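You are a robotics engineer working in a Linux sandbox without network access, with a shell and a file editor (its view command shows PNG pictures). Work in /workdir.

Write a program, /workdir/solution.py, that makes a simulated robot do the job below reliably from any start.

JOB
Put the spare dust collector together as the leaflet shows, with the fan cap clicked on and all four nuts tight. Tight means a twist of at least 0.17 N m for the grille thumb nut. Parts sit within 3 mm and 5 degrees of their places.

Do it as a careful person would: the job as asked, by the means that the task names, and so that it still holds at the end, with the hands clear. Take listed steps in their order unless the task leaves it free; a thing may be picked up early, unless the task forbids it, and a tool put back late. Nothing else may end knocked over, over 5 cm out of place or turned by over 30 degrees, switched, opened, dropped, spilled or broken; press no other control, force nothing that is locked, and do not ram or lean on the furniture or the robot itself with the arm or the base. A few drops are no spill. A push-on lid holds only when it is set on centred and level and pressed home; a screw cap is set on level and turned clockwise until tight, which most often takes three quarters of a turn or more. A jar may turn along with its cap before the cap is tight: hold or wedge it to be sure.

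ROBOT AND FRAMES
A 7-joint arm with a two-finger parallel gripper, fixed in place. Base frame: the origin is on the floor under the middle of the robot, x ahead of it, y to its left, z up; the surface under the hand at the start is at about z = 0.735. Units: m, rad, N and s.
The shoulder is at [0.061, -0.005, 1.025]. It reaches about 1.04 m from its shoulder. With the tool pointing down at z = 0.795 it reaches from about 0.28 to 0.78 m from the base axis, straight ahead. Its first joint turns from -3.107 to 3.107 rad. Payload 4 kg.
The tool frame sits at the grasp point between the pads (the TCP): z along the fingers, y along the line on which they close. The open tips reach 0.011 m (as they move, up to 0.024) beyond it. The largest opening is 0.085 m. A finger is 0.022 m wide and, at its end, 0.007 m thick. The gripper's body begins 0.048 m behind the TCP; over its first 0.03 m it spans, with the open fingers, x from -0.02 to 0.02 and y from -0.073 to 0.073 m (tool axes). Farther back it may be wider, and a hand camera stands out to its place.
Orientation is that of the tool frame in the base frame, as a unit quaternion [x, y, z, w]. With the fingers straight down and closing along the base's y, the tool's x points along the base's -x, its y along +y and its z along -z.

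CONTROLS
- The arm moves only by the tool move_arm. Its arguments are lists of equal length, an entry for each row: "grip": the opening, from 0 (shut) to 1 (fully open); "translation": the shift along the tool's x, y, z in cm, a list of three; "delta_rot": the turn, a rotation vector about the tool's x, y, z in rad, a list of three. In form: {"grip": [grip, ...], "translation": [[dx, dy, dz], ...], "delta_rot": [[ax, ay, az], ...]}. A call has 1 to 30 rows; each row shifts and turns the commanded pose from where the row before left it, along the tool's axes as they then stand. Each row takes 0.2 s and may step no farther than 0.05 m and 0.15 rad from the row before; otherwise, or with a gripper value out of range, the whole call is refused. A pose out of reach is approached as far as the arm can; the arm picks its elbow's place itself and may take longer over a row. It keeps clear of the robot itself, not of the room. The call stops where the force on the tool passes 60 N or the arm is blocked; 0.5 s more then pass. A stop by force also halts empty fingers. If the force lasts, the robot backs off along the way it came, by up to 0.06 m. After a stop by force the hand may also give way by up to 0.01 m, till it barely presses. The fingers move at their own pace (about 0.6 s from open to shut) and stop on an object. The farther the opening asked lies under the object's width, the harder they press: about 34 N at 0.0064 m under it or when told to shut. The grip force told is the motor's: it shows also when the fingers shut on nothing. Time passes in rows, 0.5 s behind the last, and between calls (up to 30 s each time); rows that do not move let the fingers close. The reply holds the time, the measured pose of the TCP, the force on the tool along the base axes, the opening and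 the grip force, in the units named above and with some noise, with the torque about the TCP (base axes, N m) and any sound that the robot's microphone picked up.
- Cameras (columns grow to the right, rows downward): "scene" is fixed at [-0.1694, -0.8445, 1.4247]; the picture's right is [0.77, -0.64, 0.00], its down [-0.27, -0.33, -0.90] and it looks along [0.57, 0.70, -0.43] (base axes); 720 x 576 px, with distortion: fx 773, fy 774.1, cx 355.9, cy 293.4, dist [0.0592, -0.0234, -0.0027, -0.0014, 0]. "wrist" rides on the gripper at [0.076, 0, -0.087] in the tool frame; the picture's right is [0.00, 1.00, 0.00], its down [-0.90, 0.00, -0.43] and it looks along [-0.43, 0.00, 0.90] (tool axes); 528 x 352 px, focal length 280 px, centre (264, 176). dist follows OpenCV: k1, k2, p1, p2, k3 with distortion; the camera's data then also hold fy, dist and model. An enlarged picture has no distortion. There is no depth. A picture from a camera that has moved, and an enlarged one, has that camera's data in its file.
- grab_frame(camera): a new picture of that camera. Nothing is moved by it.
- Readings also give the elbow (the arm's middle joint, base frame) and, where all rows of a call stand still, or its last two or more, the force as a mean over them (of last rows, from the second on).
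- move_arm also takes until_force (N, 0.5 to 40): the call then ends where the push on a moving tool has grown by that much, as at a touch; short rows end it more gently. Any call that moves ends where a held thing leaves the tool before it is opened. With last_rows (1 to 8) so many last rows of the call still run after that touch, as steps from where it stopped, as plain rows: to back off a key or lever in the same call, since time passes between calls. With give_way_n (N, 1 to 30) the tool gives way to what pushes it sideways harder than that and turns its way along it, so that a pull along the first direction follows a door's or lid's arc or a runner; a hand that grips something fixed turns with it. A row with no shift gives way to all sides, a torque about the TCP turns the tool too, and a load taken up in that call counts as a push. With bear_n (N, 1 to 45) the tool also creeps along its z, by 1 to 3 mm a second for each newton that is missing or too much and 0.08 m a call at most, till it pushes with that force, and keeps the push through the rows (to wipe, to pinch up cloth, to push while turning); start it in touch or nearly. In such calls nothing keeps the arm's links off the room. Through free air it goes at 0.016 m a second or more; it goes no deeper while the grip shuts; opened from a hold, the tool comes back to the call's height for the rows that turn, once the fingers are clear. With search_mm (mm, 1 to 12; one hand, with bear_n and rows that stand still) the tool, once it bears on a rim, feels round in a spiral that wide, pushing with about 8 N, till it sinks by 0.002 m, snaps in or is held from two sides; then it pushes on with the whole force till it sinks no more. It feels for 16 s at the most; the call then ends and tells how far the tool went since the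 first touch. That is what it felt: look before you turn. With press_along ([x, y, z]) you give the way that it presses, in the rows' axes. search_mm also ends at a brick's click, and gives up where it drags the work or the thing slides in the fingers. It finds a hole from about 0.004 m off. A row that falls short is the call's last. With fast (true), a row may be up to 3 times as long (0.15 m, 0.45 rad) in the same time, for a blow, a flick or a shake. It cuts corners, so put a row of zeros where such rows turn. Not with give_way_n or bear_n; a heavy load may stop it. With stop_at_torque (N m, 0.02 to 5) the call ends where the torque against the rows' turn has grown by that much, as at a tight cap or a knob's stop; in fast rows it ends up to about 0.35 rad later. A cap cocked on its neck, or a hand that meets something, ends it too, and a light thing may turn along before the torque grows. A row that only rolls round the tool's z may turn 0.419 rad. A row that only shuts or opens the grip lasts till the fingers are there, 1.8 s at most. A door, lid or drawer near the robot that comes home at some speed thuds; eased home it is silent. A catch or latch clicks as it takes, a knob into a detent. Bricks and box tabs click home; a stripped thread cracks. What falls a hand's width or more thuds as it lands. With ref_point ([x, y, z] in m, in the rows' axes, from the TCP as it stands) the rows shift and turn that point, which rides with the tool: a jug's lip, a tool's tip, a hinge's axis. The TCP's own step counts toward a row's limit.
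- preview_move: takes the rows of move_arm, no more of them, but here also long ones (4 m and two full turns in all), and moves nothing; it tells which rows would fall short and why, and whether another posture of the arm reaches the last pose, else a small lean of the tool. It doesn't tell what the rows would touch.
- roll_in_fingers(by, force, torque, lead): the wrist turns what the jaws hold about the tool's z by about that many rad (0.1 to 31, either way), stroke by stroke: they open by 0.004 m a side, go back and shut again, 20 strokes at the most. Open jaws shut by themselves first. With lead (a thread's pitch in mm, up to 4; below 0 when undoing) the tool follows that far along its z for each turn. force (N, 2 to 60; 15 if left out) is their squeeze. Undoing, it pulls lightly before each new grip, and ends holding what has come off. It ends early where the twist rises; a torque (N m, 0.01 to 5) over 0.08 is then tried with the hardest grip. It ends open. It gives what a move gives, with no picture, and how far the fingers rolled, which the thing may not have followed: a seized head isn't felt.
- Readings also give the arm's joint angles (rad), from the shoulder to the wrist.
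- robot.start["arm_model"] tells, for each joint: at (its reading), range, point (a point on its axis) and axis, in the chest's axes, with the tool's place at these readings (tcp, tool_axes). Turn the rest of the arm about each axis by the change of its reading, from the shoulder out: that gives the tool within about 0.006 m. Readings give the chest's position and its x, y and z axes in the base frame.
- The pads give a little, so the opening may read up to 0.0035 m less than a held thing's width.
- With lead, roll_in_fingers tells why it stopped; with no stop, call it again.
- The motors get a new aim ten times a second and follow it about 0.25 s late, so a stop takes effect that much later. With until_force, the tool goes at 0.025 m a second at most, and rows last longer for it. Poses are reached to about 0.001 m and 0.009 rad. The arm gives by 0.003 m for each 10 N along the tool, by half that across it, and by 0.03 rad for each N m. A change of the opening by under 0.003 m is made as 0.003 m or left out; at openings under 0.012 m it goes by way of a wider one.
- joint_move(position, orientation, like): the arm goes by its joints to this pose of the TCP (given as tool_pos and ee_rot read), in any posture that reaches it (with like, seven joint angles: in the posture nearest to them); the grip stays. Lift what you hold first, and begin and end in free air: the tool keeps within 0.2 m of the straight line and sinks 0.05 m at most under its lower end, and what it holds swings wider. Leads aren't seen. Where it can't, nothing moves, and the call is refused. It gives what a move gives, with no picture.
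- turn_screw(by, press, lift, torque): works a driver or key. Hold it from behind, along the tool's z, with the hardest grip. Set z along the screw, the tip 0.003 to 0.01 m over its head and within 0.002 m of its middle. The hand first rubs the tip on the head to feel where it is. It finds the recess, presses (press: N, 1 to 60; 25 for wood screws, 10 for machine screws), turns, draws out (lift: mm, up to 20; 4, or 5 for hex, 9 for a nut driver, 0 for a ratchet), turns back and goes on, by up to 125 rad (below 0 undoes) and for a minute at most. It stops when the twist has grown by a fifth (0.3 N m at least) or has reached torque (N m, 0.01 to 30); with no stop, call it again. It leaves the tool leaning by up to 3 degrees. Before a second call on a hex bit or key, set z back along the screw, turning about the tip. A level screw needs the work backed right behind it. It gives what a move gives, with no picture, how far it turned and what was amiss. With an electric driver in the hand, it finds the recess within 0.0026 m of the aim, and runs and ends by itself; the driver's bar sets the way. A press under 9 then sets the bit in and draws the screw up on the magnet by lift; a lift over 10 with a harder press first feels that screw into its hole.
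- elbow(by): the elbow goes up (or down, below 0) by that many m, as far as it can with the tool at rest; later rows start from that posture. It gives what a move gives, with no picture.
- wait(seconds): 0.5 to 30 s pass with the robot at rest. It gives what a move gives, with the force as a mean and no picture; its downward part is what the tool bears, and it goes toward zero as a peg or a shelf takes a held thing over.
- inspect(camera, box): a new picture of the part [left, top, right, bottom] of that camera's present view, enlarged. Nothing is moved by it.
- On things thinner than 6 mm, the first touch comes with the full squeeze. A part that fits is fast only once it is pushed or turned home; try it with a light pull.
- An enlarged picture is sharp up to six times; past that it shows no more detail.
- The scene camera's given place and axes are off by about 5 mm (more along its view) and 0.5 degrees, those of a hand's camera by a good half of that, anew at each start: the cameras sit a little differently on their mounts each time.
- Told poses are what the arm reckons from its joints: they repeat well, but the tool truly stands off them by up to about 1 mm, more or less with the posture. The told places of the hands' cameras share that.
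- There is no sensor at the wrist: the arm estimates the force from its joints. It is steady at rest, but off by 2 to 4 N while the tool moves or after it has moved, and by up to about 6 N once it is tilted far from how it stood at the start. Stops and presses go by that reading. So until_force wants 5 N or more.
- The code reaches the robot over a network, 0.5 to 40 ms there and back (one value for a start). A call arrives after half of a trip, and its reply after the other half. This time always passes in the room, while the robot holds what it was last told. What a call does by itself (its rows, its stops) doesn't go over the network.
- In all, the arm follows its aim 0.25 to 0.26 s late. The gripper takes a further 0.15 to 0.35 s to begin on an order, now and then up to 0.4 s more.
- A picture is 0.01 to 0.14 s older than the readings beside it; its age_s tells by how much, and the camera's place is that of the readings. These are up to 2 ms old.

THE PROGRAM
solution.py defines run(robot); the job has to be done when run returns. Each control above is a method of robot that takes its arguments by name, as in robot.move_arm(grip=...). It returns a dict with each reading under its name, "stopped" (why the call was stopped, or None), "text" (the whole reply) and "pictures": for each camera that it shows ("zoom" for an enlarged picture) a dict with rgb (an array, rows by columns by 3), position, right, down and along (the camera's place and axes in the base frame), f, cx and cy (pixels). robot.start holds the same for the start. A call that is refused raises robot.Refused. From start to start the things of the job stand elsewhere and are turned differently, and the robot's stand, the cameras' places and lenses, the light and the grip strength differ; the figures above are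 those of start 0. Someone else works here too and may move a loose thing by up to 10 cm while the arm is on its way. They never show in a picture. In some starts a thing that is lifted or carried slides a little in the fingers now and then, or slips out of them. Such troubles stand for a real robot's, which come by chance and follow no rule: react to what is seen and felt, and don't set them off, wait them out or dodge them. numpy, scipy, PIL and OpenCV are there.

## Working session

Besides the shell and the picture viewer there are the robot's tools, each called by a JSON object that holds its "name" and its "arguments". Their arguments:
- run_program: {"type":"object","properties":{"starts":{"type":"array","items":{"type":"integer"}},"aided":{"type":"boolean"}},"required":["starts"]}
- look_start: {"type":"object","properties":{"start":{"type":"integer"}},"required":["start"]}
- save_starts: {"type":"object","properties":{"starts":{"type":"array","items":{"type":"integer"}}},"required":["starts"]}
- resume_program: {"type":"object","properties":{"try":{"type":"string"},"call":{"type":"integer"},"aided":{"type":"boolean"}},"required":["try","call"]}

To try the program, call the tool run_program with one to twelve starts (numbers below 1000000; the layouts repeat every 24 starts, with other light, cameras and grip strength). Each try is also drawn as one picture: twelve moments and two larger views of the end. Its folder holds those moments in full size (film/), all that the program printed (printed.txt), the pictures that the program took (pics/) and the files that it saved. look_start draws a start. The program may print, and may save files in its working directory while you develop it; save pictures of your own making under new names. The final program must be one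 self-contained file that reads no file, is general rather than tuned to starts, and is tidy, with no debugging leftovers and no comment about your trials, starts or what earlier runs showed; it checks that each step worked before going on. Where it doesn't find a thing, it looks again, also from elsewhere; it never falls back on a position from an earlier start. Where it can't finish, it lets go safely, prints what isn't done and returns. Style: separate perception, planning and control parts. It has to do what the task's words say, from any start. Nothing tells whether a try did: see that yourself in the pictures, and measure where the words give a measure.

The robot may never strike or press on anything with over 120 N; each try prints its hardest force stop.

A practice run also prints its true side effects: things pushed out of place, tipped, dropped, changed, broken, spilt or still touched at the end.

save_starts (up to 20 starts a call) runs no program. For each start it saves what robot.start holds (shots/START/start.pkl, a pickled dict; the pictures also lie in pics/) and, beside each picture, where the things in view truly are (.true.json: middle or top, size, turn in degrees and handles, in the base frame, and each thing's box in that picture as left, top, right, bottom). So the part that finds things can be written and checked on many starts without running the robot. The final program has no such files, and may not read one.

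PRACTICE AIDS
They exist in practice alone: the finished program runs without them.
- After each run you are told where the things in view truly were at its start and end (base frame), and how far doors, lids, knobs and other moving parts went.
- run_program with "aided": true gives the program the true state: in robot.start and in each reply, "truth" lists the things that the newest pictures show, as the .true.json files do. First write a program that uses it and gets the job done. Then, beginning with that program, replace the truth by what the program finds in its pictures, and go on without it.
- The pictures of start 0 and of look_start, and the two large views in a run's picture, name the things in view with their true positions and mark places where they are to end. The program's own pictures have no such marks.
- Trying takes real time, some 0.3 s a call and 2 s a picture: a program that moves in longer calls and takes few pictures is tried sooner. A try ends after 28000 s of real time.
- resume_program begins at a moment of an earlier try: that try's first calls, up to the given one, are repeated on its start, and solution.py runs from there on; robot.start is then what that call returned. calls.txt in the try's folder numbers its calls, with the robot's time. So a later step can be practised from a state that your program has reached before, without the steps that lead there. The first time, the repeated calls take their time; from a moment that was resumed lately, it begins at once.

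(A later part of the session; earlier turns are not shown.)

```bash
cd /workdir && cat src/p_job.py; cat dev/debug.py
```

```text
# =============================================================================
# The job
# =============================================================================

TRIES = 8
TIGHT = 0.17  # N m


class Failure(Exception):
    """The job cannot be taken any further."""


class Seat:
    """Where the leaflet puts a part: at a point of its base part (sizes in mm).

    Counted from there, the part is brought to the height `rise`, first meets the assembly at
    `entry` and is let go at `short`.
    """

    def __init__(self, kind, base, at, rise, entry, short=0.0):
        self.kind, self.base, self.at = kind, base, Pose(np.array(at) * MM)
        self.rise, self.entry, self.short = rise * MM, entry * MM, short * MM
        self.part, self.tried, self.done = None, False, False


def leaflet():
    return [Seat(MOTOR, HOUSING, (0, 0, 11.5), 30, 6),
            Seat(FAN, MOTOR, (0, 0, 20), 40, 23),
            Seat(CAP, MOTOR, (0, 0, 37), 25, 6, 2),
            *[Seat(SLEEVE, HOUSING, (x, y, 11.5), 100, 87.5, 15.5) for x, y in STUDS],
            Seat(FRAME, HOUSING, (0, 0, 61.5), 50, 37.5),
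            *[Seat(FILTER, FRAME, (x, 0, 5), 45, 5) for x in (-36, 36)],
            Seat(GRILLE, FRAME, (0, 0, 23), 27, 14.5),
            *[Seat(NUT, GRILLE, (x, y, 3), 24, 11.5, 6.3) for x, y in STUDS],
            Seat(REST, GRILLE, (0, 62, 3), 25, 10.7)]


class Job:
    """Takes the leaflet's steps in their order and tries a step anew after a setback."""

    def __init__(self, robot):
        self.scene = Scene()
        self.arm = Arm(robot, self.scene)
        self.reach, self.start = self.arm.reach, self.arm.pose.p
        self.observer = Observer(self.arm, self.scene)
        self.hand = Hand(self.arm, self.scene, self.observer)
        self.seats = leaflet()
        self.part, self.astray = None, False

    def do(self):
        self.arm.unwind()
        self.attempt(self.find_housing)
        self.attempt(self.find_parts)
        self.attempt(self.bring_housing_near)
        for seat in self.seats:
            self.attempt(self.install, seat)

    def attempt(self, step, *arguments):
        for count in range(1, TRIES + 1):
            try:
                if count > 1:
                    self.recover()
                step(*arguments)
                self.part, self.astray = None, False
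                return
            except Setback as setback:
                if count == TRIES:
                    raise Failure(str(setback)) from setback

    def recover(self):
        """After a setback, free the hand and look anew for what may have moved.

        Where a part could not even be taken, the table is not as it was seen and is surveyed again.
        """
        part, untaken = self.part, self.hand.held is None and not self.astray
        self.hand.put_back()
        self.hand.rise(max(0.0, TRAVEL_HEIGHT + 30 * MM - self.arm.pose.p[2]))
        self.arm.set_opening(50 * MM)
        if self.astray:
            self.astray = not self.observer.seek_assembly()
        if part in self.scene.parts and not part.fitted:
            self.find_again(part)
        self.part = None
        if untaken and self.scene.ground.known:
            self.find_parts()

    def find_again(self, part):
        """Forget how a loose part lies and look for it anew; it may have dropped into a seat."""
        self.scene.parts.remove(part)
        self.arm.set_opening(50 * MM)
        guesses = [self.seated(seat, part.pose) for seat in self.seats
                   if seat.kind is part.kind and not seat.part and self.scene.of_kind(seat.base, True)]
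        guesses = [pose for pose in guesses if norm((pose.p - part.middle)[:2]) < 30 * MM]
        if not self.observer.trace(part.kind, part.middle, guesses):
            self.observer.survey([part.kind], part.middle)

    def fitted(self, kind):
        return self.scene.of_kind(kind, True)[0]

    def place_of(self, seat):
        return self.fitted(seat.base).pose @ seat.at

    def find_housing(self):
        self.scene.parts = []
        if not self.observer.survey([HOUSING], self.reach.point(0.15, 0.57, TABLE)):
            raise Failure("the housing was not found")
        housing = self.scene.parts[0]
        self.observer.study(housing)
        housing.fitted = True
        self.observer.find_stand(housing)

    def find_parts(self):
        self.scene.forget_survey()
        self.observer.survey(KINDS)
        self.scene.ground.find_rims()
        if not self.scene.ground.known:
            self.scene.ground.known = [self.start, *(part.middle for part in self.scene.parts)]

    def bring_housing_near(self):
        """Slide the housing toward the base if a nut could not be turned where it stands."""
        housing = self.fitted(HOUSING)
        if studs_in_reach(self.reach, housing.pose):
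            return
        self.part, self.astray = housing, True
        places = nearer_places(self.scene, self.reach, housing)[:3]
        moves = level_moves(HOUSING, rough=True)
        transfers = (plan_transfer(self.scene, self.reach, housing, moves, [place], 0.0) for place in places)
        transfer = next(filter(None, transfers), None)
        if transfer is None:
            raise Failure("the housing cannot be brought within reach")
        self.hand.take(housing, transfer.grasp)
        self.arm.follow([self.hand.tool_for(transfer.place)], 4 * MM, 0.03, until_force=20)
        self.hand.sync(self.arm.pose)
        housing.pose = Pose.flat(*housing.pose.p[:2], TABLE, housing.pose.yaw)
        self.hand.let_go()
        if not self.observer.seek_assembly() or not studs_in_reach(self.reach, housing.pose):
            raise Setback("the housing does not stand within reach")

    def choose(self, seat):
        """The loose part to take for a seat and how, after righting it or bringing it nearer if need be."""
        kind, moves = seat.kind, level_moves(seat.kind)
        for _ in range(8):
            if not self.scene.of_kind(kind, False) and not self.observer.survey([kind], self.start):
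                raise Setback(f"no {kind.name} was found")
            parts = self.scene.of_kind(kind, False)
            fallen = [part for part in parts if part.fallen]
            if fallen and self.fetch(fallen):
                continue
            places, rise = kind.alike(self.place_of(seat).raised(seat.short), 12), seat.rise - seat.short
            plans = [(part, plan_transfer(self.scene, self.reach, part, moves, places, rise))
                     for part in parts if not part.fallen]
            plans = [plan for plan in plans if plan[1] is not None]
            if plans:
                return min(plans, key=lambda plan: plan[1].cost)
            if not self.fetch(parts):
                break
        self.part = next(iter(self.scene.of_kind(kind, False)), None)
        raise Setback(f"the {kind.name} cannot be taken")

    def fetch(self, parts):
        """Set one of the parts on a free spot, as upright as can be. Returns whether one was in reach."""
        for part in parts:
            if not free_spots(self.scene, self.reach, part):
                self.observer.map_ground(survey_points(self.scene, self.reach, (0.42, 0.6), 1.0, 0.22))
            places = [Pose.flat(*spot, k * math.pi / 6)
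                      for spot in free_spots(self.scene, self.reach, part) for k in range(12)]
            moves = righting_moves(part) if part.fallen else level_moves(part.kind, rough=True)
            transfer = plan_transfer(self.scene, self.reach, part, moves, places, 60 * MM)
            if transfer is not None:
                break
        else:
            return False
        self.part, fallen = part, part.fallen
        self.hand.take(part, transfer.grasp)
        self.hand.lift()
        self.hand.carry(transfer.place.raised(30 * MM))
        self.hand.check_held()
        self.hand.move(transfer.place.raised(15 * MM))
        self.hand.lower(transfer.place, [0.0, 4 * MM])
        self.hand.let_go(2 * part.kind.radius if part.fallen else 0.0)
        if fallen:
            self.find_again(part)
        else:
            part.pose = Pose.flat(*part.pose.p[:2], TABLE + 2 * MM, part.pose.yaw)
        self.part = None
        return True

    def measure_seat(self, seat):
        """Measure the assembly from over a seat, looking past a wide part on both sides."""
        base, part = self.fitted(seat.base), self.hand.held
        if part is None or not part.kind.wide:
            return self.observer.follow_assembly(base)
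        seen, middle = False, part.pose
        for side in (-1, 1):
            self.hand.move(middle.shifted(side * 55 * MM * self.arm.aim.R[:, 1] * (1, 1, 0)))
            seen |= self.observer.follow_assembly(base, not seen)
        return seen

    def install(self, seat):
        """One step of the leaflet, taken up where an earlier try left off."""
        there = [part for part in self.scene.of_kind(seat.kind, False) if self.lies_in(seat, part.pose)]
        self.check_fitted(seat, seat.part or (there[0] if there else self.fit(seat)))
        if seat.kind is CAP:
            self.click(seat)
        elif seat.kind is NUT:
            self.screw(seat)
        seat.done = True

    def fit(self, seat):
        """Take a loose part and set it into its seat. Returns the part."""
        part, transfer = self.choose(seat)
        self.part, doubted = part, seat.tried
        turned = self.place_of(seat).raised(seat.short).inverse() @ transfer.place

        def place(height):
            return self.place_of(seat).raised(height) @ turned

        self.hand.take(part, transfer.grasp)
        self.hand.lift()
        clear = max(seat.rise, TABLE + 111 * MM - place(0).p[2])
        self.hand.carry(place(clear))
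        self.hand.check_held()
        self.astray = seat.tried = True
        if not self.measure_seat(seat) and not doubted:
            raise Setback(f"the seat of the {seat.kind.name} does not show")
        self.hand.move(place(clear))
        if clear > seat.rise + 5 * MM:
            self.hand.move(place(seat.rise))
            self.measure_seat(seat)
        self.insert(seat, place)
        self.hand.let_go()
        return part

    def insert(self, seat, place):
        """Lower the held part into its seat; where it catches, feel for the way in or look again."""
        for _ in range(3):
            self.hand.move(place(seat.entry + 7 * MM))
            left = self.hand.lower(place(seat.short), [seat.entry - seat.short, 0.0])
            if left > 1.7 * MM and self.hand.holds():
                left = self.hand.lower(place(seat.short), [left])
            if left > 1.7 * MM and self.hand.holds():
                left = self.hand.feel_for(place(seat.short))
            if left < 2.5 * MM and self.hand.holds():
                return
            self.hand.move(self.hand.held.pose.raised(seat.rise - seat.short - left))
            self.hand.check_held()
            self.measure_seat(seat)
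            self.hand.move(place(seat.rise))
        raise Setback(f"the {seat.kind.name} does not go into its seat")

    def seated(self, seat, pose):
        """The pose of a part in the seat, as it is before any pressing or screwing, nearest to this one."""
        place = self.place_of(seat).raised(seat.short if seat.kind in (CAP, NUT) else 0.0)
        if seat.kind in (FAN, CAP, SLEEVE, NUT):
            return place @ Pose(R=yawed(pose.yaw - place.yaw))
        return seat.kind.nearest_like(place, pose.yaw)

    def lies_in(self, seat, pose):
        change = change_between(seat.kind, self.seated(seat, pose), pose)
        lowest = -4 * MM - (seat.short if seat.kind is NUT else 0.0)
        return norm(change[:2]) < 2.5 * MM and lowest < change[2] < 2.5 * MM and norm(change[3:]) < 0.05

    def check_fitted(self, seat, part):
        """Look whether the part that was let go lies in its seat."""
        self.part, self.astray = part, True
        part.fitted, seat.part = False, None
        for again in (False, True):
            if again and self.observer.look_at(part.middle, 0.18 + part.kind.radius):
                self.measure_seat(seat)
            part.pose = self.seated(seat, part.pose)
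            part.covariance = spread((0.7, 0.7, 2.5), (0.7, 0.7, 2))
            found, view = self.observer.sight(part, part.covariance)
            if found.support > 0.5 and self.lies_in(seat, found.pose):
                part.covariance = spread(0.5, 0.4)
                part.fuse(found, view)
                # Later seats count from the part's axes, so these have to be the housing's.
                part.pose = part.kind.nearest_like(part.pose, self.place_of(seat).yaw)
                part.fitted, seat.part = True, part
                return
        raise Setback(f"the {seat.kind.name} does not lie in its seat")

    def click(self, seat):
        """Press the cap home, unless it has clicked as it was set on."""
        if not self.arm.snapped:
            self.hand.press(seat.part.pose((0, 0, CAP.height)))
        if not self.arm.snapped:
            raise Setback("the fan cap did not click")
        seat.part.pose = self.place_of(seat)

    def screw(self, seat):
        """Run a nut down its stud and tighten it, with as much twist to spare as the grip can bear."""
        nut = seat.part
        for strokes, spare in ((8, 0.07), (2, 0.05), (3, 0.04), (7, 0.03)):
            self.hand.straddle(self.place_of(seat).p)
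            if not self.measure_seat(seat):
                raise Setback("the grille does not show")
            self.hand.run_down(self.place_of(seat).p, strokes)
            self.measure_seat(seat)
            nut.pose = self.place_of(seat).raised(2 * MM)
            found, _ = self.observer.sight(nut, spread((0.4, 0.4, 3), (0.4, 0.4, 10)))
            down = found.support > 0.5 and found.pose.p[2] - self.place_of(seat).p[2] < 1.5 * MM
            tight = down and self.hand.tighten(self.place_of(seat).p, TIGHT + spare)
            self.hand.rise(25 * MM)
            if tight:
                nut.pose = self.place_of(seat)
                return
        raise Setback("a nut does not get tight")

    def withdraw(self):
        """Put down whatever is held and take the hand clear of the work."""
        try:
            self.hand.put_back()
            self.arm.set_opening(max(self.arm.opening, 36 * MM))
            bearing = np.clip(self.reach.bearing(self.arm.pose.p), -0.3, 0.5)
            self.arm.travel(self.reach.upright(self.reach.point(bearing, 0.45, TABLE + 0.25), 0.0))
        except Setback as setback:
            print(f"The hand could not be cleared: {setback}.")


def run(robot):
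    job = Job(robot)
    try:
        job.do()
    except Exception as failure:  # whatever ends the job, the hand still has to let go safely
        print(f"Stopped: {failure}.")
    job.withdraw()
    left = [seat.kind.name for seat in job.seats if not seat.done]
    print(f"Not done: {', '.join(left)}." if left else "The dust collector is assembled.")


# ---- dev only ----
import pickle, time, functools
np.set_printoptions(suppress=True, linewidth=200, precision=2)
TK={'dust collector housing':HOUSING,'fan motor':MOTOR,'fan wheel':FAN,'fan cap':CAP,'wrist rest':REST,'pleated filter':FILTER,'grille thumb nut':NUT,'spacer sleeve':SLEEVE,'filter frame':FRAME,'slotted grille':GRILLE}
def tpose(t): return Pose.flat(t['centre'][0],t['centre'][1],t['foot_top_z'][0] if t['tilt']<1 else t['centre'][2]-0.009,np.radians(t['yaw']))
DEV={'n':0,'pic':0,'truth':None,'t':0}
def fmt(p): return f'[{p.p[0]*1000:.1f} {p.p[1]*1000:.1f} {(p.p[2]-TABLE)*1000:.1f} y{math.degrees(p.yaw):.1f} t{math.degrees(p.tilt):.1f}]'
LOG=open('log.txt','w'); T0=time.time()
def say(*a): print(f'#{DEV["n"]} t{DEV["t"]:.0f} r{time.time()-T0:.0f}',*a,file=LOG,flush=True)
_read=Arm.read
def read(self,reply):
    _read(self,reply); DEV['t']=reply['t']; DEV['reply']=reply
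    extra=[l for l in self.text.split('\n') if l.split(':')[0] not in('t','tool_pos','ee_rot','wrist_force','moment','width','finger_force','joint angles','elbow','chest position','chest axes','mean force','stops so far',"joints allow a turn about the tool's z of")]
    if extra and not reply.get('pictures'): say('   TEXT',' / '.join(extra)[:400],'F',self.force,'w',round(self.width*1000,1),*(['q',self.joints,'elbow',self.elbow] if 'leant' in self.text or 'reach' in self.text else []))
Arm.read=read
_picture=Arm.picture
def picture(self,*a,**k):
    v=_picture(self,*a,**k); DEV['pic']+=1; v.n=DEV['n']
    pickle.dump(dict(pic={k:x for k,x in DEV['last']['pictures']['zoom'].items() if k!='rgb'},mount=(self.mount.p,self.mount.R),seat=(self.seat.p,self.seat.R),width=self.width,truth=DEV['last'].get('truth')),open(f'v{v.n:03d}.pkl','wb'))
    return v
Arm.picture=picture
_omatch=Observer.match
def omatch(self,part,view,search):
    f=_omatch(self,part,view,search)
    c=change_between(part.kind,part.pose,f.pose)
    say(f'  match v{view.n} {part.kind.name}: sup {f.support:.2f} share {f.share:.2f} d',c[:3]*1000,np.degrees(c[3:]),'surprise %.1f'%(part.surprise(f,view) if f.covariance is not None else -1),fmt(f.pose))
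    im=np.ascontiguousarray(view.image[...,::-1].astype(np.uint8))
    others=[(o.kind,o.pose) for o in self.scene.near(part.middle,0.13,[part])]
    P,px,n,sh=model_edges(part.kind,f.pose,view,others)
    if len(P):
        off,g=view.nearest_edges(px,n,3.0)
        for p,gg,o in zip(px,g,off): cv2.circle(im,tuple(np.round(p*8).astype(int)),7,(0,200,0) if gg and abs(o)<1.8 else (0,0,255),-1,cv2.LINE_AA,3)
    cv2.putText(im,f'{view.n} {part.kind.name} {f.support:.2f}',(4,14),0,0.5,(255,0,255),1,cv2.LINE_AA)
    cv2.imwrite(f'm{view.n:03d}_{part.kind.name.split()[-1]}.jpg',im)
    pickle.dump(dict(kind=part.kind.name,guess=(part.pose.p,part.pose.R),search=search,found=(f.pose.p,f.pose.R),others=[(k.name,p.p,p.R) for k,p in others]),open(f'm{view.n:03d}_{part.kind.name.split()[-1]}.pkl','wb'))
    return f
Observer.match=omatch
def traced(cls,name,show=None):
    fn=getattr(cls,name)
    @functools.wraps(fn)
    def w(self,*a,**k):
        try: r=fn(self,*a,**k)
        except Setback as e:
            say(f'{name} SETBACK',e); raise
        say(name,show(self,r,*a,**k) if show else '')
        return r
    setattr(cls,name,w)
traced(Hand,'take',lambda s,r,part,g:f'{part.kind.name} from tilt {math.degrees(part.pose.tilt):.0f} pitch {math.degrees(g.pitch):.0f} skew {math.degrees(g.skew):.0f} at {g.grip.at*1000} cost {g.cost:.2f} w {s.arm.width*1000:.1f} ff {DEV["reply"]["finger_force"]} in-hand offset {(g.square@s.anchor.inverse()@part.pose).p*1000} {np.degrees(turn_of((g.square@s.anchor.inverse()@part.pose).R))} q {s.arm.joints}')
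def truth_near(kind,p):
    c=[t for t in DEV['truth'] or [] if TK.get(t['name']) is kind]
    if not c: return ''
    t=min(c,key=lambda t:norm(np.array(t['centre'])-p)); return f"TRUE {np.array(t['centre'])*1000-(0,0,735)} foot {t['foot_top_z'][0]*1000-735:.0f} yaw {t['yaw']} tilt {t['tilt']}"
traced(Job,'install',lambda s,r,seat:f'DONE {seat.kind.name} {fmt(seat.part.pose)} '+truth_near(seat.kind,seat.part.middle))
traced(Job,'screw',lambda s,r,seat:f'DONE {fmt(s.fitted(HOUSING).pose)} '+truth_near(NUT,seat.part.middle)+' '+truth_near(HOUSING,seat.part.middle))
traced(Hand,'let_go',lambda s,r,*a:f'lean {math.degrees(math.acos(np.clip(-s.arm.pose.R[2,2],-1,1))):.0f}')
traced(Job,'fetch',lambda s,r,parts:f'{r}')
traced(Job,'find_housing',lambda s,r:f'{fmt(s.fitted(HOUSING).pose)} mount {s.arm.mount.p*1000} stand {s.scene.stand and (s.scene.stand.place.p,s.scene.stand.half,np.degrees(s.scene.stand.place.tilt))}')
traced(Job,'find_parts',lambda s,r:(pickle.dump(dict(parts=[(p.kind.name,p.pose.p,p.pose.R) for p in s.scene.parts],ground=s.scene.ground.map,stand=s.scene.stand and (s.scene.stand.place.p,s.scene.stand.place.R,s.scene.stand.half)),open('scene.pkl','wb')),' '.join(f'{p.kind.name[-4:]}{fmt(p.pose)}' for p in s.scene.parts))[1])
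traced(Job,'bring_housing_near',lambda s,r:fmt(s.fitted(HOUSING).pose))
traced(Observer,'seek_assembly'); traced(Observer,'examine',lambda s,r,p:f'{r[0]:.2f} {p.kind.name} mid {r[1].middle*1000-(0,0,735)} y{math.degrees(r[1].pose.yaw):.0f} t{math.degrees(r[1].pose.tilt):.0f} '+truth_near(p.kind,p.middle)); traced(Hand,'put_back'); traced(Arm,'unwind',lambda s,r:f'{s.joints}')
traced(Hand,'press',lambda s,r,p:f'{s.arm.snapped}'); traced(Job,'click'); traced(Hand,'feel_for',lambda s,r,p:f'left {r*1000:.1f}'); traced(Hand,'tighten',lambda s,r,p,t:f'{r} {t:.2f}'); traced(Hand,'run_down',lambda s,r,*a:f'q {s.arm.joints}')
traced(Hand,'roll',lambda s,r,a,*b:f'{a:.1f} F {s.arm.force} Mz {DEV["reply"]["moment"][2]:.2f} sw {s.reach.swivel(s.arm.pose,s.arm.elbow)[0]:.2f} w {s.arm.width*1000:.1f} ff {DEV["reply"]["finger_force"]}')
traced(Observer,'trace',lambda s,r,kind,p,g:f'{r} {len(g)} {kind.name} near {p*1000} '+('' if r else truth_near(kind,p)))
_suspects=suspects
def suspects(kind,views,others):
    pickle.dump(dict(kind=kind.name,views=[v.n for v in views],others=[(k.name,p.p,p.R) for k,p in others],truth=DEV['truth']),open(f'loc{views[0].n:03d}.pkl','wb'))
    return _suspects(kind,views,others)
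_likeliest=likeliest
def likeliest(kind,pose,views,others):
    pickle.dump(dict(kind=kind.name,pose=(pose.p,pose.R),views=[v.n for v in views],others=[(k.name,p.p,p.R) for k,p in others],truth=DEV['truth']),open(f'lik{views[0].n:03d}.pkl','wb'))
    return _likeliest(kind,pose,views,others)
_order=Arm.order
def order(self,name,**k):
    q=self.joints; p=self.pose; t=DEV['t']; sw=self.reach.swivel(self.pose,self.elbow); _order(self,name,**k)
    if name=='elbow': say('elbow',k,'swivel %.2f -> %.2f'%(sw[0],self.reach.swivel(self.pose,self.elbow)[0]),q[:3],self.joints[:3],'moved %.1f'%(norm(self.pose.p-p.p)*1000),'dt %.1f'%(DEV['t']-t))
Arm.order=order
_do=Job.do
def do(self):
    try: _do(self)
    except Failure as e: say('FAILURE',e); raise
    except Exception:
        import traceback; say('CRASH',traceback.format_exc()); print('CRASH'); raise
Job.do=do
traced(Hand,'lower',lambda s,r,place,*a,**k:f'left {r*1000:.1f} F {s.arm.force} lateral {(s.held.pose.p-place.p)[:2]*1000}')

class Spy:
    def __init__(self,robot):
        self._r=robot; self.start=dict(robot.start); self.Refused=robot.Refused
        if 'wrist' not in self.start.get('pictures',{}): self.start['pictures']={'wrist':dict(rgb=np.zeros((352,528,3)),f=279.5,cx=264.,cy=176.)}
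    def __getattr__(self,name):
        fn=getattr(self._r,name)
        def w(**k):
            DEV['n']+=1; r=fn(**k); DEV['last']=r
            if r.get('pictures') and 'truth' in r: DEV['truth']=r['truth']
            return r
        return w
_init=Arm.__init__
Arm.__init__=lambda self,robot,scene:_init(self,Spy(robot),scene)
```

```bash
cd /workdir && cat src/g_reach.py src/h_plan.py
```

```text
# =============================================================================
# Planning
# =============================================================================

TOOL_DOWN = np.diag([-1.0, 1.0, -1.0])
SPIN_LIMIT = 2.65


class Reach:
    """What the arm can reach with its elbow up, from the arm model.

    The tool's orientation is told by its lean (a level rotation vector) and its spin, which is
    0 with the camera on the far side and is bounded by the last joint.
    """

    def __init__(self, start):
        model, chest = start["arm_model"], Pose(start["chest position"], np.array(start["chest axes"]).T)
        points, axes = chest(model["point"]), unit(np.array(model["axis"]) @ chest.R.T)
        self.shoulder = np.r_[points[0, :2], points[1, 2]]
        self.upper = abs((points[3] - points[1]) @ axes[2])
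        self.fore = abs((points[5] - points[3]) @ axes[4])
        self.hand = abs((chest(model["tcp"]) - points[5]) @ axes[6])
        self.longest = self.upper + self.fore - 22 * MM

    def wrist(self, tool):
        return tool.p - self.hand * tool.R[:, 2] - self.shoulder

    def bearing(self, point):
        return math.atan2(point[1] - self.shoulder[1], point[0] - self.shoulder[0])

    def radius(self, point):
        return norm(np.asarray(point)[:2] - self.shoulder[:2])

    def point(self, bearing, radius, z):
        return np.r_[self.shoulder[:2] + radius * yawed(bearing)[:2, 0], z]

    def joints(self, tool):
        wrist = self.wrist(tool)
        span = min(norm(wrist), self.upper + self.fore)
        elbow = math.acos(np.clip(
            (span ** 2 - self.upper ** 2 - self.fore ** 2) / (2 * self.upper * self.fore), -1, 1))
        base = math.atan2(wrist[1], wrist[0])
        lift = (math.atan2(norm(wrist[:2]), wrist[2])
                - math.atan2(self.fore * math.sin(elbow), self.upper + self.fore * math.cos(elbow)))
        rest = (yawed(base) @ turn([0, lift + elbow, 0])).T @ tool.R @ yawed(math.pi)
        twist = math.atan2(rest[1, 2], rest[0, 2])
        bend = math.acos(np.clip(rest[2, 2], -1, 1))
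        roll = math.atan2(rest[2, 1], -rest[2, 0])
        return np.array([base, lift, 0.0, elbow, -twist, bend, -roll])

    def allows(self, tool):
        if not 0.27 < norm(self.wrist(tool)) <= self.longest:
            return False
        spin = self.lean_and_spin(tool)[1]
        if abs(spin) > SPIN_LIMIT:
            return False
        _, lift, _, _, twist, bend, roll = self.joints(tool)
        return (lift > 0.25 and 0.15 < bend < 1.95 and abs(twist) < 1.45
                and abs(roll) < SPIN_LIMIT and abs(roll - spin) < 2)

    def swivel(self, tool, elbow):
        """How far the elbow has swung out from its highest place: the angle and the height lost."""
        axis, arm = unit(self.wrist(tool)), elbow - self.shoulder
        out, top = arm - axis * (arm @ axis), unit(UP - axis * axis[2])
        return math.acos(np.clip(unit(out) @ top, -1, 1)), (norm(out) - out @ top) * top[2]

    def strain(self, tool):
        """A small cost for a spin near its limit."""
        return 0.02 * self.lean_and_spin(tool)[1] ** 2

    def lean_and_spin(self, tool):
        x, y, z = tool.R[:, 2]
        lean = np.array([y, -x, 0.0]) * math.atan2(math.hypot(x, y), -z) / max(math.hypot(x, y), 1e-9)
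        upright = Pose(R=turn(-lean) @ tool.R @ TOOL_DOWN)
        return lean, wrap(upright.yaw - self.bearing(tool.p) + math.pi)

    def orientation(self, point, lean, spin):
        return turn(lean) @ yawed(self.bearing(point) + spin - math.pi) @ TOOL_DOWN

    def upright(self, point, spin):
        return Pose(point, self.orientation(point, np.zeros(3), spin))

    def outward_lean(self, point, angle):
        return yawed(self.bearing(point)) @ np.array([0.0, -angle, 0.0])

    def drawn_in(self, tool):
        """The pose, shifted toward the base as far as it is out of reach."""
        wrist = self.wrist(tool)
        room = math.sqrt(max((self.longest + 5 * MM) ** 2 - wrist[2] ** 2, 0.01))
        return tool.shifted(np.r_[unit(wrist[:2]) * min(0.0, room - norm(wrist[:2])), 0.0])


TRAVEL_HEIGHT = TABLE + 130 * MM
HOVER_HEIGHT = TABLE + 65 * MM
BODY_SKIN = np.vstack([block.skin(12 * MM) for block in HAND_BODY])


class Scene:
    """What is known of the parts, the table and the leaflet's stand."""

    def __init__(self):
        self.parts = []
        self.stand = None
        self.ground = Ground()

    def add(self, part):
        """Take note of a loose part, which cannot lie lower than the table."""
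        part.pose = part.pose.raised(max(0.0, TABLE - part.pose(part.kind.skin)[:, 2].min()))
        self.parts.append(part)

    def forget_survey(self):
        """Keep only the parts that are fitted or were examined from close by."""
        self.parts = [part for part in self.parts if part.fitted or not isinstance(part, Sighting)]
        self.ground.forget()

    def of_kind(self, kind, fitted):
        return [part for part in self.parts if part.kind is kind and part.fitted == fitted]

    def missing(self, extra=()):
        known = [part.kind for part in (*self.parts, *extra)]
        return [kind for kind in KINDS if known.count(kind) < kind.count]

    def pick_out(self, seen):
        """The best of the sightings that fill gaps in the scene and leave room for each other."""
        chosen = []
        for one in sorted(seen, key=lambda one: (KINDS.index(one.kind), -one.merit)):
            drawn = self.stand is not None and self.stand.hides(one.middle[None], one.eye, 0.0)[0]
            if (one.kind in self.missing(chosen) and not drawn
                    and not any(one.clashes(part) for part in self.parts + chosen)):
                chosen.append(one)
        return chosen

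    def stand_distance(self, points):
        return math.inf if self.stand is None else self.stand.distance(points).min()

    def near(self, point, distance, skip=()):
        return [part for part in self.parts if part not in skip
                and norm((part.middle - point)[:2]) < distance + part.kind.radius]

    def near_hand(self, tool, skip=()):
        back = -0.08 * tool.R[:, 2]
        return self.near(tool.p + back, 0.15 + norm(back[:2]), skip)

    def clearance(self, tool, opening, parts):
        """Room between the hand and the parts; the hand's body counts as 6 mm larger."""
        fingers, local = finger_blocks(opening), tool.inverse()
        tips = tool(np.vstack([block.skin(6 * MM) for block in fingers[:4]]))
        body = tool(BODY_SKIN)
        room = min(body[:, 2].min() - TABLE - 12 * MM, self.stand_distance(tips) - 3 * MM,
                   self.stand_distance(body) - 6 * MM)
        for part in parts:
            skin = (local @ part.pose)(part.kind.skin)
            room = min(room, *(block.distance(skin).min() for block in fingers),
                       *(block.distance(skin).min() - 6 * MM for block in HAND_BODY))
            if norm((part.middle - tool.p)[:2]) < part.kind.radius + 50 * MM:
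                room = min(room, part.kind.distance(part.pose.inverse()(tips)).min())
        return room


class Grip:
    """A place where a kind of part can be pinched as it lies (sizes in mm, directions in degrees).

    `floor` is the lowest height for the fingertips, `across` lists the closing directions
    and `skews` the angles by which the pads may meet the faces when the part is far off.
    With `touch` the open fingertips may come to rest on the part that far before their place.
    """

    def __init__(self, width, floor, across=range(0, 180, 15), at=(0, 0), squeeze=2.3, cost=0.0,
                 skews=(), tilt=UPRIGHT, touch=0.0):
        self.width, self.floor, self.squeeze = width * MM, floor * MM, squeeze * MM
        self.across, self.skews = np.radians(across), np.radians(skews)
        self.at, self.cost, self.tilt, self.touch = np.array(at) * MM, cost, tilt, touch * MM


# The first grip of each kind leaves the fingers room at the part's seat.
GRIPS = {
    MOTOR: [Grip(39.9, 9.5, (0, 90)), Grip(8, 29, squeeze=8, cost=0.6),
            Grip(39.9, 11, (0,), (0, 11), skews=(8, 15), tilt=ON_EDGE),
            Grip(39.9, 13, (0,), (0, 8), skews=(8, 15), tilt=ON_SHAFT),
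            Grip(19.4, 28, (90,), (0, 11.5), 4, 0.6, (8, 15), ON_EDGE),
            *[Grip(8, 12, (0,), (0, y), 8, 0.8, tilt=ON_EDGE) for y in (-12, -17, -22)]],
    FAN: [Grip(25.8, 9.5), Grip(25.8, 13.2, tilt=FLIPPED, touch=1.5)],
    CAP: [Grip(18.9, 2.2, range(0, 180, 10)), Grip(18.9, 2.2, tilt=FLIPPED),
          Grip(18.9, 4, (0,), tilt=ON_EDGE)],
    SLEEVE: [Grip(15.9, 36), Grip(15.9, 2.5, (0,), (0, -14), tilt=ON_EDGE),
             *[Grip(49.8, 2.5, (90,), (x, 0), cost=0.6, tilt=ON_EDGE) for x in (-8, -4, 0, 4, 8)]],
    FRAME: [Grip(4.1, 11, (0,), squeeze=8),
            *[Grip(4.1, 11, (0,), (0, y), 8, 0.5, (4, 8)) for y in (-20, 20)],
            *[Grip(3.1, 7, (0,), (x, y), 8, 1.2, (4, 8)) for x in (-78.4, 78.4) for y in (-35, 0, 35)],
            *[Grip(3.1, 7, (90,), (x, y), 8, 1.2, (4, 8)) for x in (-35, 0, 35) for y in (-78.4, 78.4)]],
    FILTER: [Grip(39.9, 6.5, (0,)), Grip(39.9, 2.5, (0,), cost=0.1, skews=(5, 10, 15)),
             Grip(16.7, 24, (0,), skews=(8, 15), tilt=ON_SIDE), Grip(39.9, 76, (0,), tilt=ON_EDGE),
             *[Grip(39.9, 4, (0,), (0, y), skews=(8, 15), tilt=FLIPPED) for y in (-28, 0, 28)]],
    GRILLE: [Grip(13.7, 4.5, squeeze=8)],
    NUT: [Grip(24.2, 3.5, range(15, 180, 30), squeeze=2.7), Grip(24.6, 6, (0,), squeeze=3, tilt=ON_EDGE)],
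    REST: [Grip(30, 5, (90,)), Grip(30, 2.5, (90,), squeeze=4, cost=0.1, skews=(5, 10, 15, 20)),
           Grip(24, 12, (90,), skews=(10, 20), tilt=ON_EDGE), Grip(30, 62, (90,), tilt=ON_SIDE),
           *[Grip(30, 5, (90,), (x, 0), skews=(10, 20), tilt=FLIPPED) for x in (-22, 0, 22)]],
    HOUSING: [Grip(3.5, 42, (0,), (x, 0), 8) for x in (-78.2, 78.2)]
    + [Grip(3.5, 42, (90,), (0, y), 8) for y in (-78.2, 78.2)]}
PITCHES = np.radians([0, 2, 4, 6, 9, 12, 15, 18, 21, 25, 29, 33, 37, 41, 45, 50, 55, 60])


def footprints(tool, opening):
    """Points all over the two fingertips."""
    return tool(np.array([(x * MM, side * (opening / 2 + y * MM), tip_reach(opening))
                          for side in (-1, 1) for x in range(-12, 13, 2) for y in range(0, 10, 2)]))


class Grasp:
    """A tool pose in a part's frame that pinches it at a grip.

    `square` is that pose once the pads have squared the part up, and `pinch` a point between them.
    With `aside` the part lies that far off the middle of the pads' width.
    """

    def __init__(self, kind, grip, direction, pitch, skew=0.0, aside=0.0):
        self.grip, self.pitch, self.skew = grip, pitch, skew
        self.opening = grip.width + 13 * MM + 30 * MM * math.tan(abs(skew))
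        upright = yawed(direction - math.pi / 2) @ TOOL_DOWN
        rotation = upright @ turn([0, pitch, 0])
        tip = tip_reach(grip.width)
        back = -math.copysign(PAD_HALF_WIDTH, pitch)
        offset = aside + back * max(0, 1 - abs(pitch) / math.radians(45))
        corner = np.r_[grip.at, grip.floor] + upright[:, 0] * offset
        tool = square = Pose(corner - rotation @ (back, 0, tip), rotation)
        if skew:
            tool = square.turned(skew * rotation[:, 0], square((0, 0, tip - 8 * MM)))
            tool = tool.raised(grip.floor - min(footprints(tool, width)[:, 2].min()
                                                for width in (grip.width, self.opening)))
        local = kind.lying(grip.tilt).inverse()
        self.tool, self.square = local @ tool, local @ square
        self.pinch = local(np.r_[grip.at, grip.floor + 4 * MM])
        self.cost = grip.cost + (1.5 if pitch > 0 else 3.0) * abs(pitch) + 8 * abs(skew) + 40 * abs(aside)


def hovering(tool, opening):
    """The tool pose raised until its fingertips clear the loose parts."""
    lowest = tool(np.array([(x, 0, tip_reach(opening)) for x in (-PAD_HALF_WIDTH, PAD_HALF_WIDTH)]))
    return tool.raised(max(HOVER_HEIGHT - lowest[:, 2].min(), 25 * MM))


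class Transfer:
    """A grasp of a part and the place to which it is to bring it."""

    def __init__(self, grasp, place, cost):
        self.grasp, self.place, self.cost = grasp, place, cost


def grasps(kind, rough):
    """All grasps of an upright part; rough ones use any grip and lean far."""
    pitches = PITCHES if rough else PITCHES[PITCHES < math.radians(26)]
    return [Grasp(kind, grip, direction, pitch, skew, aside)
            for grip in GRIPS[kind][:None if rough else 1] if grip.tilt == UPRIGHT
            for direction in np.r_[grip.across, grip.across + math.pi]
            for pitch in np.r_[pitches, -pitches[1:]]
            for skew in ([0.0, *grip.skews, *-grip.skews] if rough else [0.0])
            for aside in ([0.0, -5.5 * MM, 5.5 * MM] if kind in (CAP, NUT) and pitch == 0 else [0.0])]


def level_moves(kind, rough=False):
    """Ways to move an upright part: a cost, a grasp and the part's pose over its new place."""
    return [(grasp.cost, grasp, Pose()) for grasp in grasps(kind, rough)]


def let_go_at(kind, grasp, lean):
    """The pose of a held part over the table when the tool leans so far to bring it toward upright.

    A part that is held by its top and underside keeps the edge level on which it is to stand.
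    """
    along = grasp.square.R[:, 2] if abs(grasp.square.R[2, 1]) < 0.9 else -kind.lying(grasp.grip.tilt).R[2]
    axis = unit(np.cross(along, -UP) + 1e-6 * grasp.square.R[:, 1])
    pose = Pose(R=turn_between(turn(lean * axis) @ along, -UP))
    tips = footprints(pose @ grasp.square, grasp.grip.width + 8 * MM)
    lowest = min(pose(kind.skin)[:, 2].min(), tips[:, 2].min() - 2 * MM)
    return pose.shifted(-np.r_[pose(kind.middle)[:2], lowest])


def slid_out(tool):
    """The tool pose, moved level until a finger that is under the part has come out from there."""
    across = tool.R[:, 1]
    if abs(across[2]) < 0.4:
        return tool
    return tool.shifted(-22 * MM * np.sign(across[2]) * unit(across * (1, 1, 0))).raised(2 * MM)


def dropping_cost(kind, pose):
    """How doubtful it is that a part let go in a pose drops upright, or else stays on its side."""
    tipping = math.atan2((kind.skin[:, :2] @ -unit(pose.R[2, :2])).max(), kind.height / 2)
    fall = pose(kind.skin)[:, 2].min()
    if pose.tilt < tipping + 0.02:
        return 3 * max(0.0, pose.tilt - 0.6 * tipping) + 0.5 * pose.tilt + 80 * fall
    return 3 + 3 * abs(pose.tilt - math.pi / 2) + 160 * fall


def righting_moves(part):
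    """Ways to take a fallen part and let it go so that it drops upright, or else lies handier."""
    kind, moves = part.kind, []
    grips = [grip for grip in GRIPS[kind] if (part.pose @ kind.lying(grip.tilt).inverse()).tilt < 1.35]
    for grip, pitch in itertools.product(grips, np.radians([0, 15, 30, 40, 48, 55, 62, -15, -28, -38])):
        for direction, skew in itertools.product(np.r_[grip.across, grip.across + math.pi],
                                                 [0.0, *grip.skews, *-grip.skews]):
            grasp = Grasp(kind, grip, direction, pitch, skew)
            off = math.acos(np.clip(-grasp.square.R[2, 2], -1, 1))
            on_side = float(np.clip(off - math.pi / 2, 0.0, 1.36))
            for lean in {min(off, limit) for limit in (0, 0.6, 0.72, 0.85, 1, 1.12, 1.25, 1.36, on_side)}:
                pose = let_go_at(kind, grasp, lean)
                if not (lean and kind is SLEEVE and pose.tilt > 0.1):
                    cost = dropping_cost(kind, pose) + 0.5 * (pitch ** 2 + lean ** 2) + 8 * abs(skew)
                    moves.append((grip.cost + cost, grasp, pose))
    return moves


def taking_cost(scene, part, grasp):
    """How near the hand comes to other things, and to rims, as it takes a part."""
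    tool = part.pose @ grasp.tool
    others = scene.near_hand(tool, [part])
    room = scene.clearance(tool, grasp.opening, others)
    if room < 2 * MM or scene.clearance(tool, grasp.opening, [part]) < 0.5 * MM - grasp.grip.touch:
        return math.inf
    room = min(room, scene.clearance(tool.raised(30 * MM), grasp.opening, others))
    if footprints(tool, grasp.grip.width)[:, 2].min() < TABLE + MM:
        return math.inf
    tips = footprints(tool, grasp.opening)
    weight = 2.0 if tips[:, 2].min() < TABLE + 12 * MM else 0.1
    hazard = scene.ground.hazard(np.vstack([tips, footprints(tool, grasp.grip.width + 2 * MM)]), weight)
    return math.inf if room < 2 * MM else max(0.0, 1 - room / (12 * MM)) + hazard


def leaving_cost(reach, tool, place):
    """The arm's strain at a place; a part that stays fallen is best laid where the hand can lean along it."""
    across = yawed(reach.bearing(tool.p))[:, 1]
    return reach.strain(tool) + 0.4 * abs(tool.R[:, 1] @ across) * (place.tilt > 1.0)


def plan_transfer(scene, reach, part, moves, places, rise):
    """The best move that brings a part to one of the places, coming down by `rise` at the end."""
    best, taking = Transfer(None, None, math.inf), {}
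    for cost, grasp, attitude in sorted(moves, key=lambda move: move[0]):
        if cost + 0.05 >= best.cost:
            break
        tool = part.pose @ grasp.tool
        if (taking.get(grasp) == math.inf or not reach.allows(tool)
                or not reach.allows(hovering(tool, grasp.opening))):
            continue
        ends = [(place @ attitude @ grasp.square, place @ attitude) for place in places]
        ends = [(leaving_cost(reach, end, place), end, place) for end, place in ends
                if reach.allows(end) and reach.allows(end.raised(rise))]
        if ends and grasp not in taking:
            taking[grasp] = reach.strain(tool) + taking_cost(scene, part, grasp)
        for leaving, end, place in sorted(ends, key=lambda end: end[0])[:8]:
            total = cost + taking[grasp] + leaving
            if total >= best.cost:
                break
            if all(scene.clearance(pose, grasp.grip.width + 6 * MM, scene.near_hand(pose, [part])) > 0.8 * MM
                   for pose in {end, slid_out(end)}):
                best = Transfer(grasp, place, total)
    return None if best.grasp is None else best


def free_spots(scene, reach, part):
    """A few smooth, empty places on the table, within easy reach, for a part."""
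    margin, handy = (25 * MM, 0.54) if part.fallen else (8 * MM, 0.48)
    size = part.kind.radius + margin
    disc = np.array([(x, y, 0) for x in np.arange(-size, size, 3 * MM) for y in np.arange(-size, size, 3 * MM)
                     if math.hypot(x, y) < size])
    spots, chosen = [], []
    for bearing, radius in itertools.product(np.arange(-1.2, 1.25, 0.05), np.arange(0.32, 0.63, 0.02)):
        spot = reach.point(bearing, radius, TABLE)
        room = min(norm((other.middle - spot)[:2]) - other.kind.radius - size
                   for other in scene.parts if other is not part)
        if room > 15 * MM and scene.ground.spans(spot):
            rough = scene.ground.roughness(spot + disc)
            if rough < 0.02:
                spots.append((30 * rough + 0.3 * norm(spot - part.middle) + 2 * abs(radius - handy)
                              - 3 * min(room, 0.1), spot))
    for _, spot in sorted(spots, key=lambda spot: spot[0]):
        if len(chosen) < 3 and all(norm(spot - other) > 50 * MM for other in chosen):
            chosen.append(spot)
    return chosen


def screwing_pose(reach, stud, spin, rise=0.0):
    """The upright tool pose that holds a nut down on the grille at a stud."""
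    return reach.upright(np.r_[stud[:2], TABLE + 91 * MM + tip_reach(24 * MM) + rise], spin)


def studs_in_reach(reach, housing):
    return all(reach.allows(screwing_pose(reach, housing((x * MM, y * MM, 0)), 0.0, 20 * MM))
               for x, y in STUDS)


def nearer_places(scene, reach, housing):
    """Places to which the housing can be slid so that all its nuts can be turned, best first."""
    outline = np.pad(Block.outline(np.full(2, 84 * MM), 16 * MM, 4 * MM)[0], ((0, 0), (0, 1)))
    others = scene.near(housing.middle, 0.2, [housing])
    inward, places = reach.bearing(housing.middle) + math.pi, []
    for angle, twist in itertools.product(np.arange(-0.8, 0.9, 0.2), (0.0, -0.12, 0.12, -0.24, 0.24)):
        for way in np.arange(5, 130, 3) * MM:
            place = housing.pose.shifted(way * yawed(inward + angle)[:, 0]).turned(twist * UP)
            if studs_in_reach(reach, place.shifted(-3 * MM * yawed(inward)[:, 0])):
                swept = np.vstack([housing.pose.toward(place, share)(outline) for share in (0.3, 0.65, 1)])
                blocked = sum((other.kind.distance(other.pose.inverse()(swept + 10 * MM * UP)) < 0).any()
                              for other in others)
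                cost = way + 0.03 * abs(twist) + blocked + 0.2 * scene.ground.roughness(swept)
                places.append((cost, place))
                break
    return [place for _, place in sorted(places, key=lambda place: place[0])]


def viewpoint(scene, reach, point, distance, spins, look):
    """A tool pose whose camera sees a point along `look`, leaning as far as it has to."""
    ray = CAMERA.R @ unit([0.0, -0.23, 1.0])
    options = itertools.product(np.arange(-0.48, 1.3, 0.06), range(len(spins)))
    for lean, rank in sorted(options, key=lambda option: abs(option[0]) + 0.1 * option[1]):
        upright = reach.upright(point, spins[rank]).R
        rotation = turn_between(upright @ ray, turn(reach.outward_lean(point, lean)) @ look) @ upright
        tool = Pose(point - rotation @ (distance * ray + CAMERA.p), rotation)
        if reach.allows(tool) and scene.clearance(tool, OPENING, scene.near(tool.p, 0.1)) > 15 * MM:
            return tool
    return None


def survey_points(scene, reach, radii, span, spacing):
    """Points on arcs round the base, to and fro on both sides of the housing."""
    middle = reach.bearing(scene.parts[0].middle) if scene.parts else 0.0
    return [reach.point(middle + side * (-1) ** k, radius, TABLE) for k, radius in enumerate(radii)
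            for side in np.linspace(-span, span, 1 + round(2 * span * radius / spacing))]


def route(scene, reach, start, end, height, load=None):
    """Poses that rise to the height, swing round the base clear of the stand and come down again.

    A part that is carried as the `load` is kept level, and is lifted over tall things.
    """
    level = load is not None

    def chart(tool):
        lean, spin = reach.lean_and_spin(tool)
        bearing = reach.bearing(tool.p)
        lean = yawed(-bearing - level * spin) @ lean
        return np.array([bearing, reach.radius(tool.p), tool.p[2], spin, lean[0], lean[1]])

    def pose(stage):
        bearing, radius, z, spin, *lean = stage
        point = reach.point(bearing, radius, z)
        lean = yawed(bearing + level * spin) @ np.r_[lean, 0.0]
        return reach.drawn_in(Pose(point, reach.orientation(point, lean, spin)))

    def between(a, b):
        change = b - a
        way = norm([change[0] * max(a[1], b[1]), change[1], change[2]])
        swing = abs(change[0] + change[3]) + norm(change[4:]) + abs(change[0]) * norm(a[4:])
        count = math.ceil(max(way / ((25 if level else 40) * MM), swing / 0.14) - 1e-6)
        return [a + change * (k + 1) / count for k in range(count)]

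    def lack(points):
        """How much too low the points pass over tall things."""
        over = [points[np.hypot(*(points - part.middle)[:, :2].T) < part.kind.radius + 25 * MM, 2]
                for part in scene.parts if part is not load
                and part.pose(part.kind.skin)[:, 2].max() > HOVER_HEIGHT - 7 * MM]
        return TRAVEL_HEIGHT - np.concatenate([[TRAVEL_HEIGHT], *over]).min()

    outline = np.vstack([BODY_SKIN[::3], footprints(Pose(), OPENING)[::6]])
    if level:
        outline = np.vstack([outline, (start.inverse() @ load.pose)(load.kind.skin[::3])])
    first, last = (chart(tool.raised(max(0.0, height - tool.p[2]))) for tool in (start, end))
    room = min(15 * MM, *(scene.stand_distance(pose(corner)(outline)) - MM for corner in (first, last)))
    for radius in (math.inf, 0.7, 0.6, 0.5):
        inner = [np.r_[corner[0], min(corner[1], radius), corner[2:]] for corner in (first, last)]
        swing = np.array([first, *between(first, inner[0]), *between(*inner), *between(inner[1], last)])
        if all(scene.stand_distance(pose(stage)(outline)) > room for stage in swing):
            break
    if level:
        index = np.arange(len(swing))
        lacks = np.array([lack(pose(stage)(outline)) for stage in swing])
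        swing[:, 2] += (lacks - 25 * MM * np.maximum(np.abs(index[:, None] - index) - 1, 0)).max(1)
    stages = [*between(chart(start), swing[0]), *swing[1:], *between(swing[-1], chart(end))]
    return [pose(stage) for stage in stages[:-1]] + [end]
```

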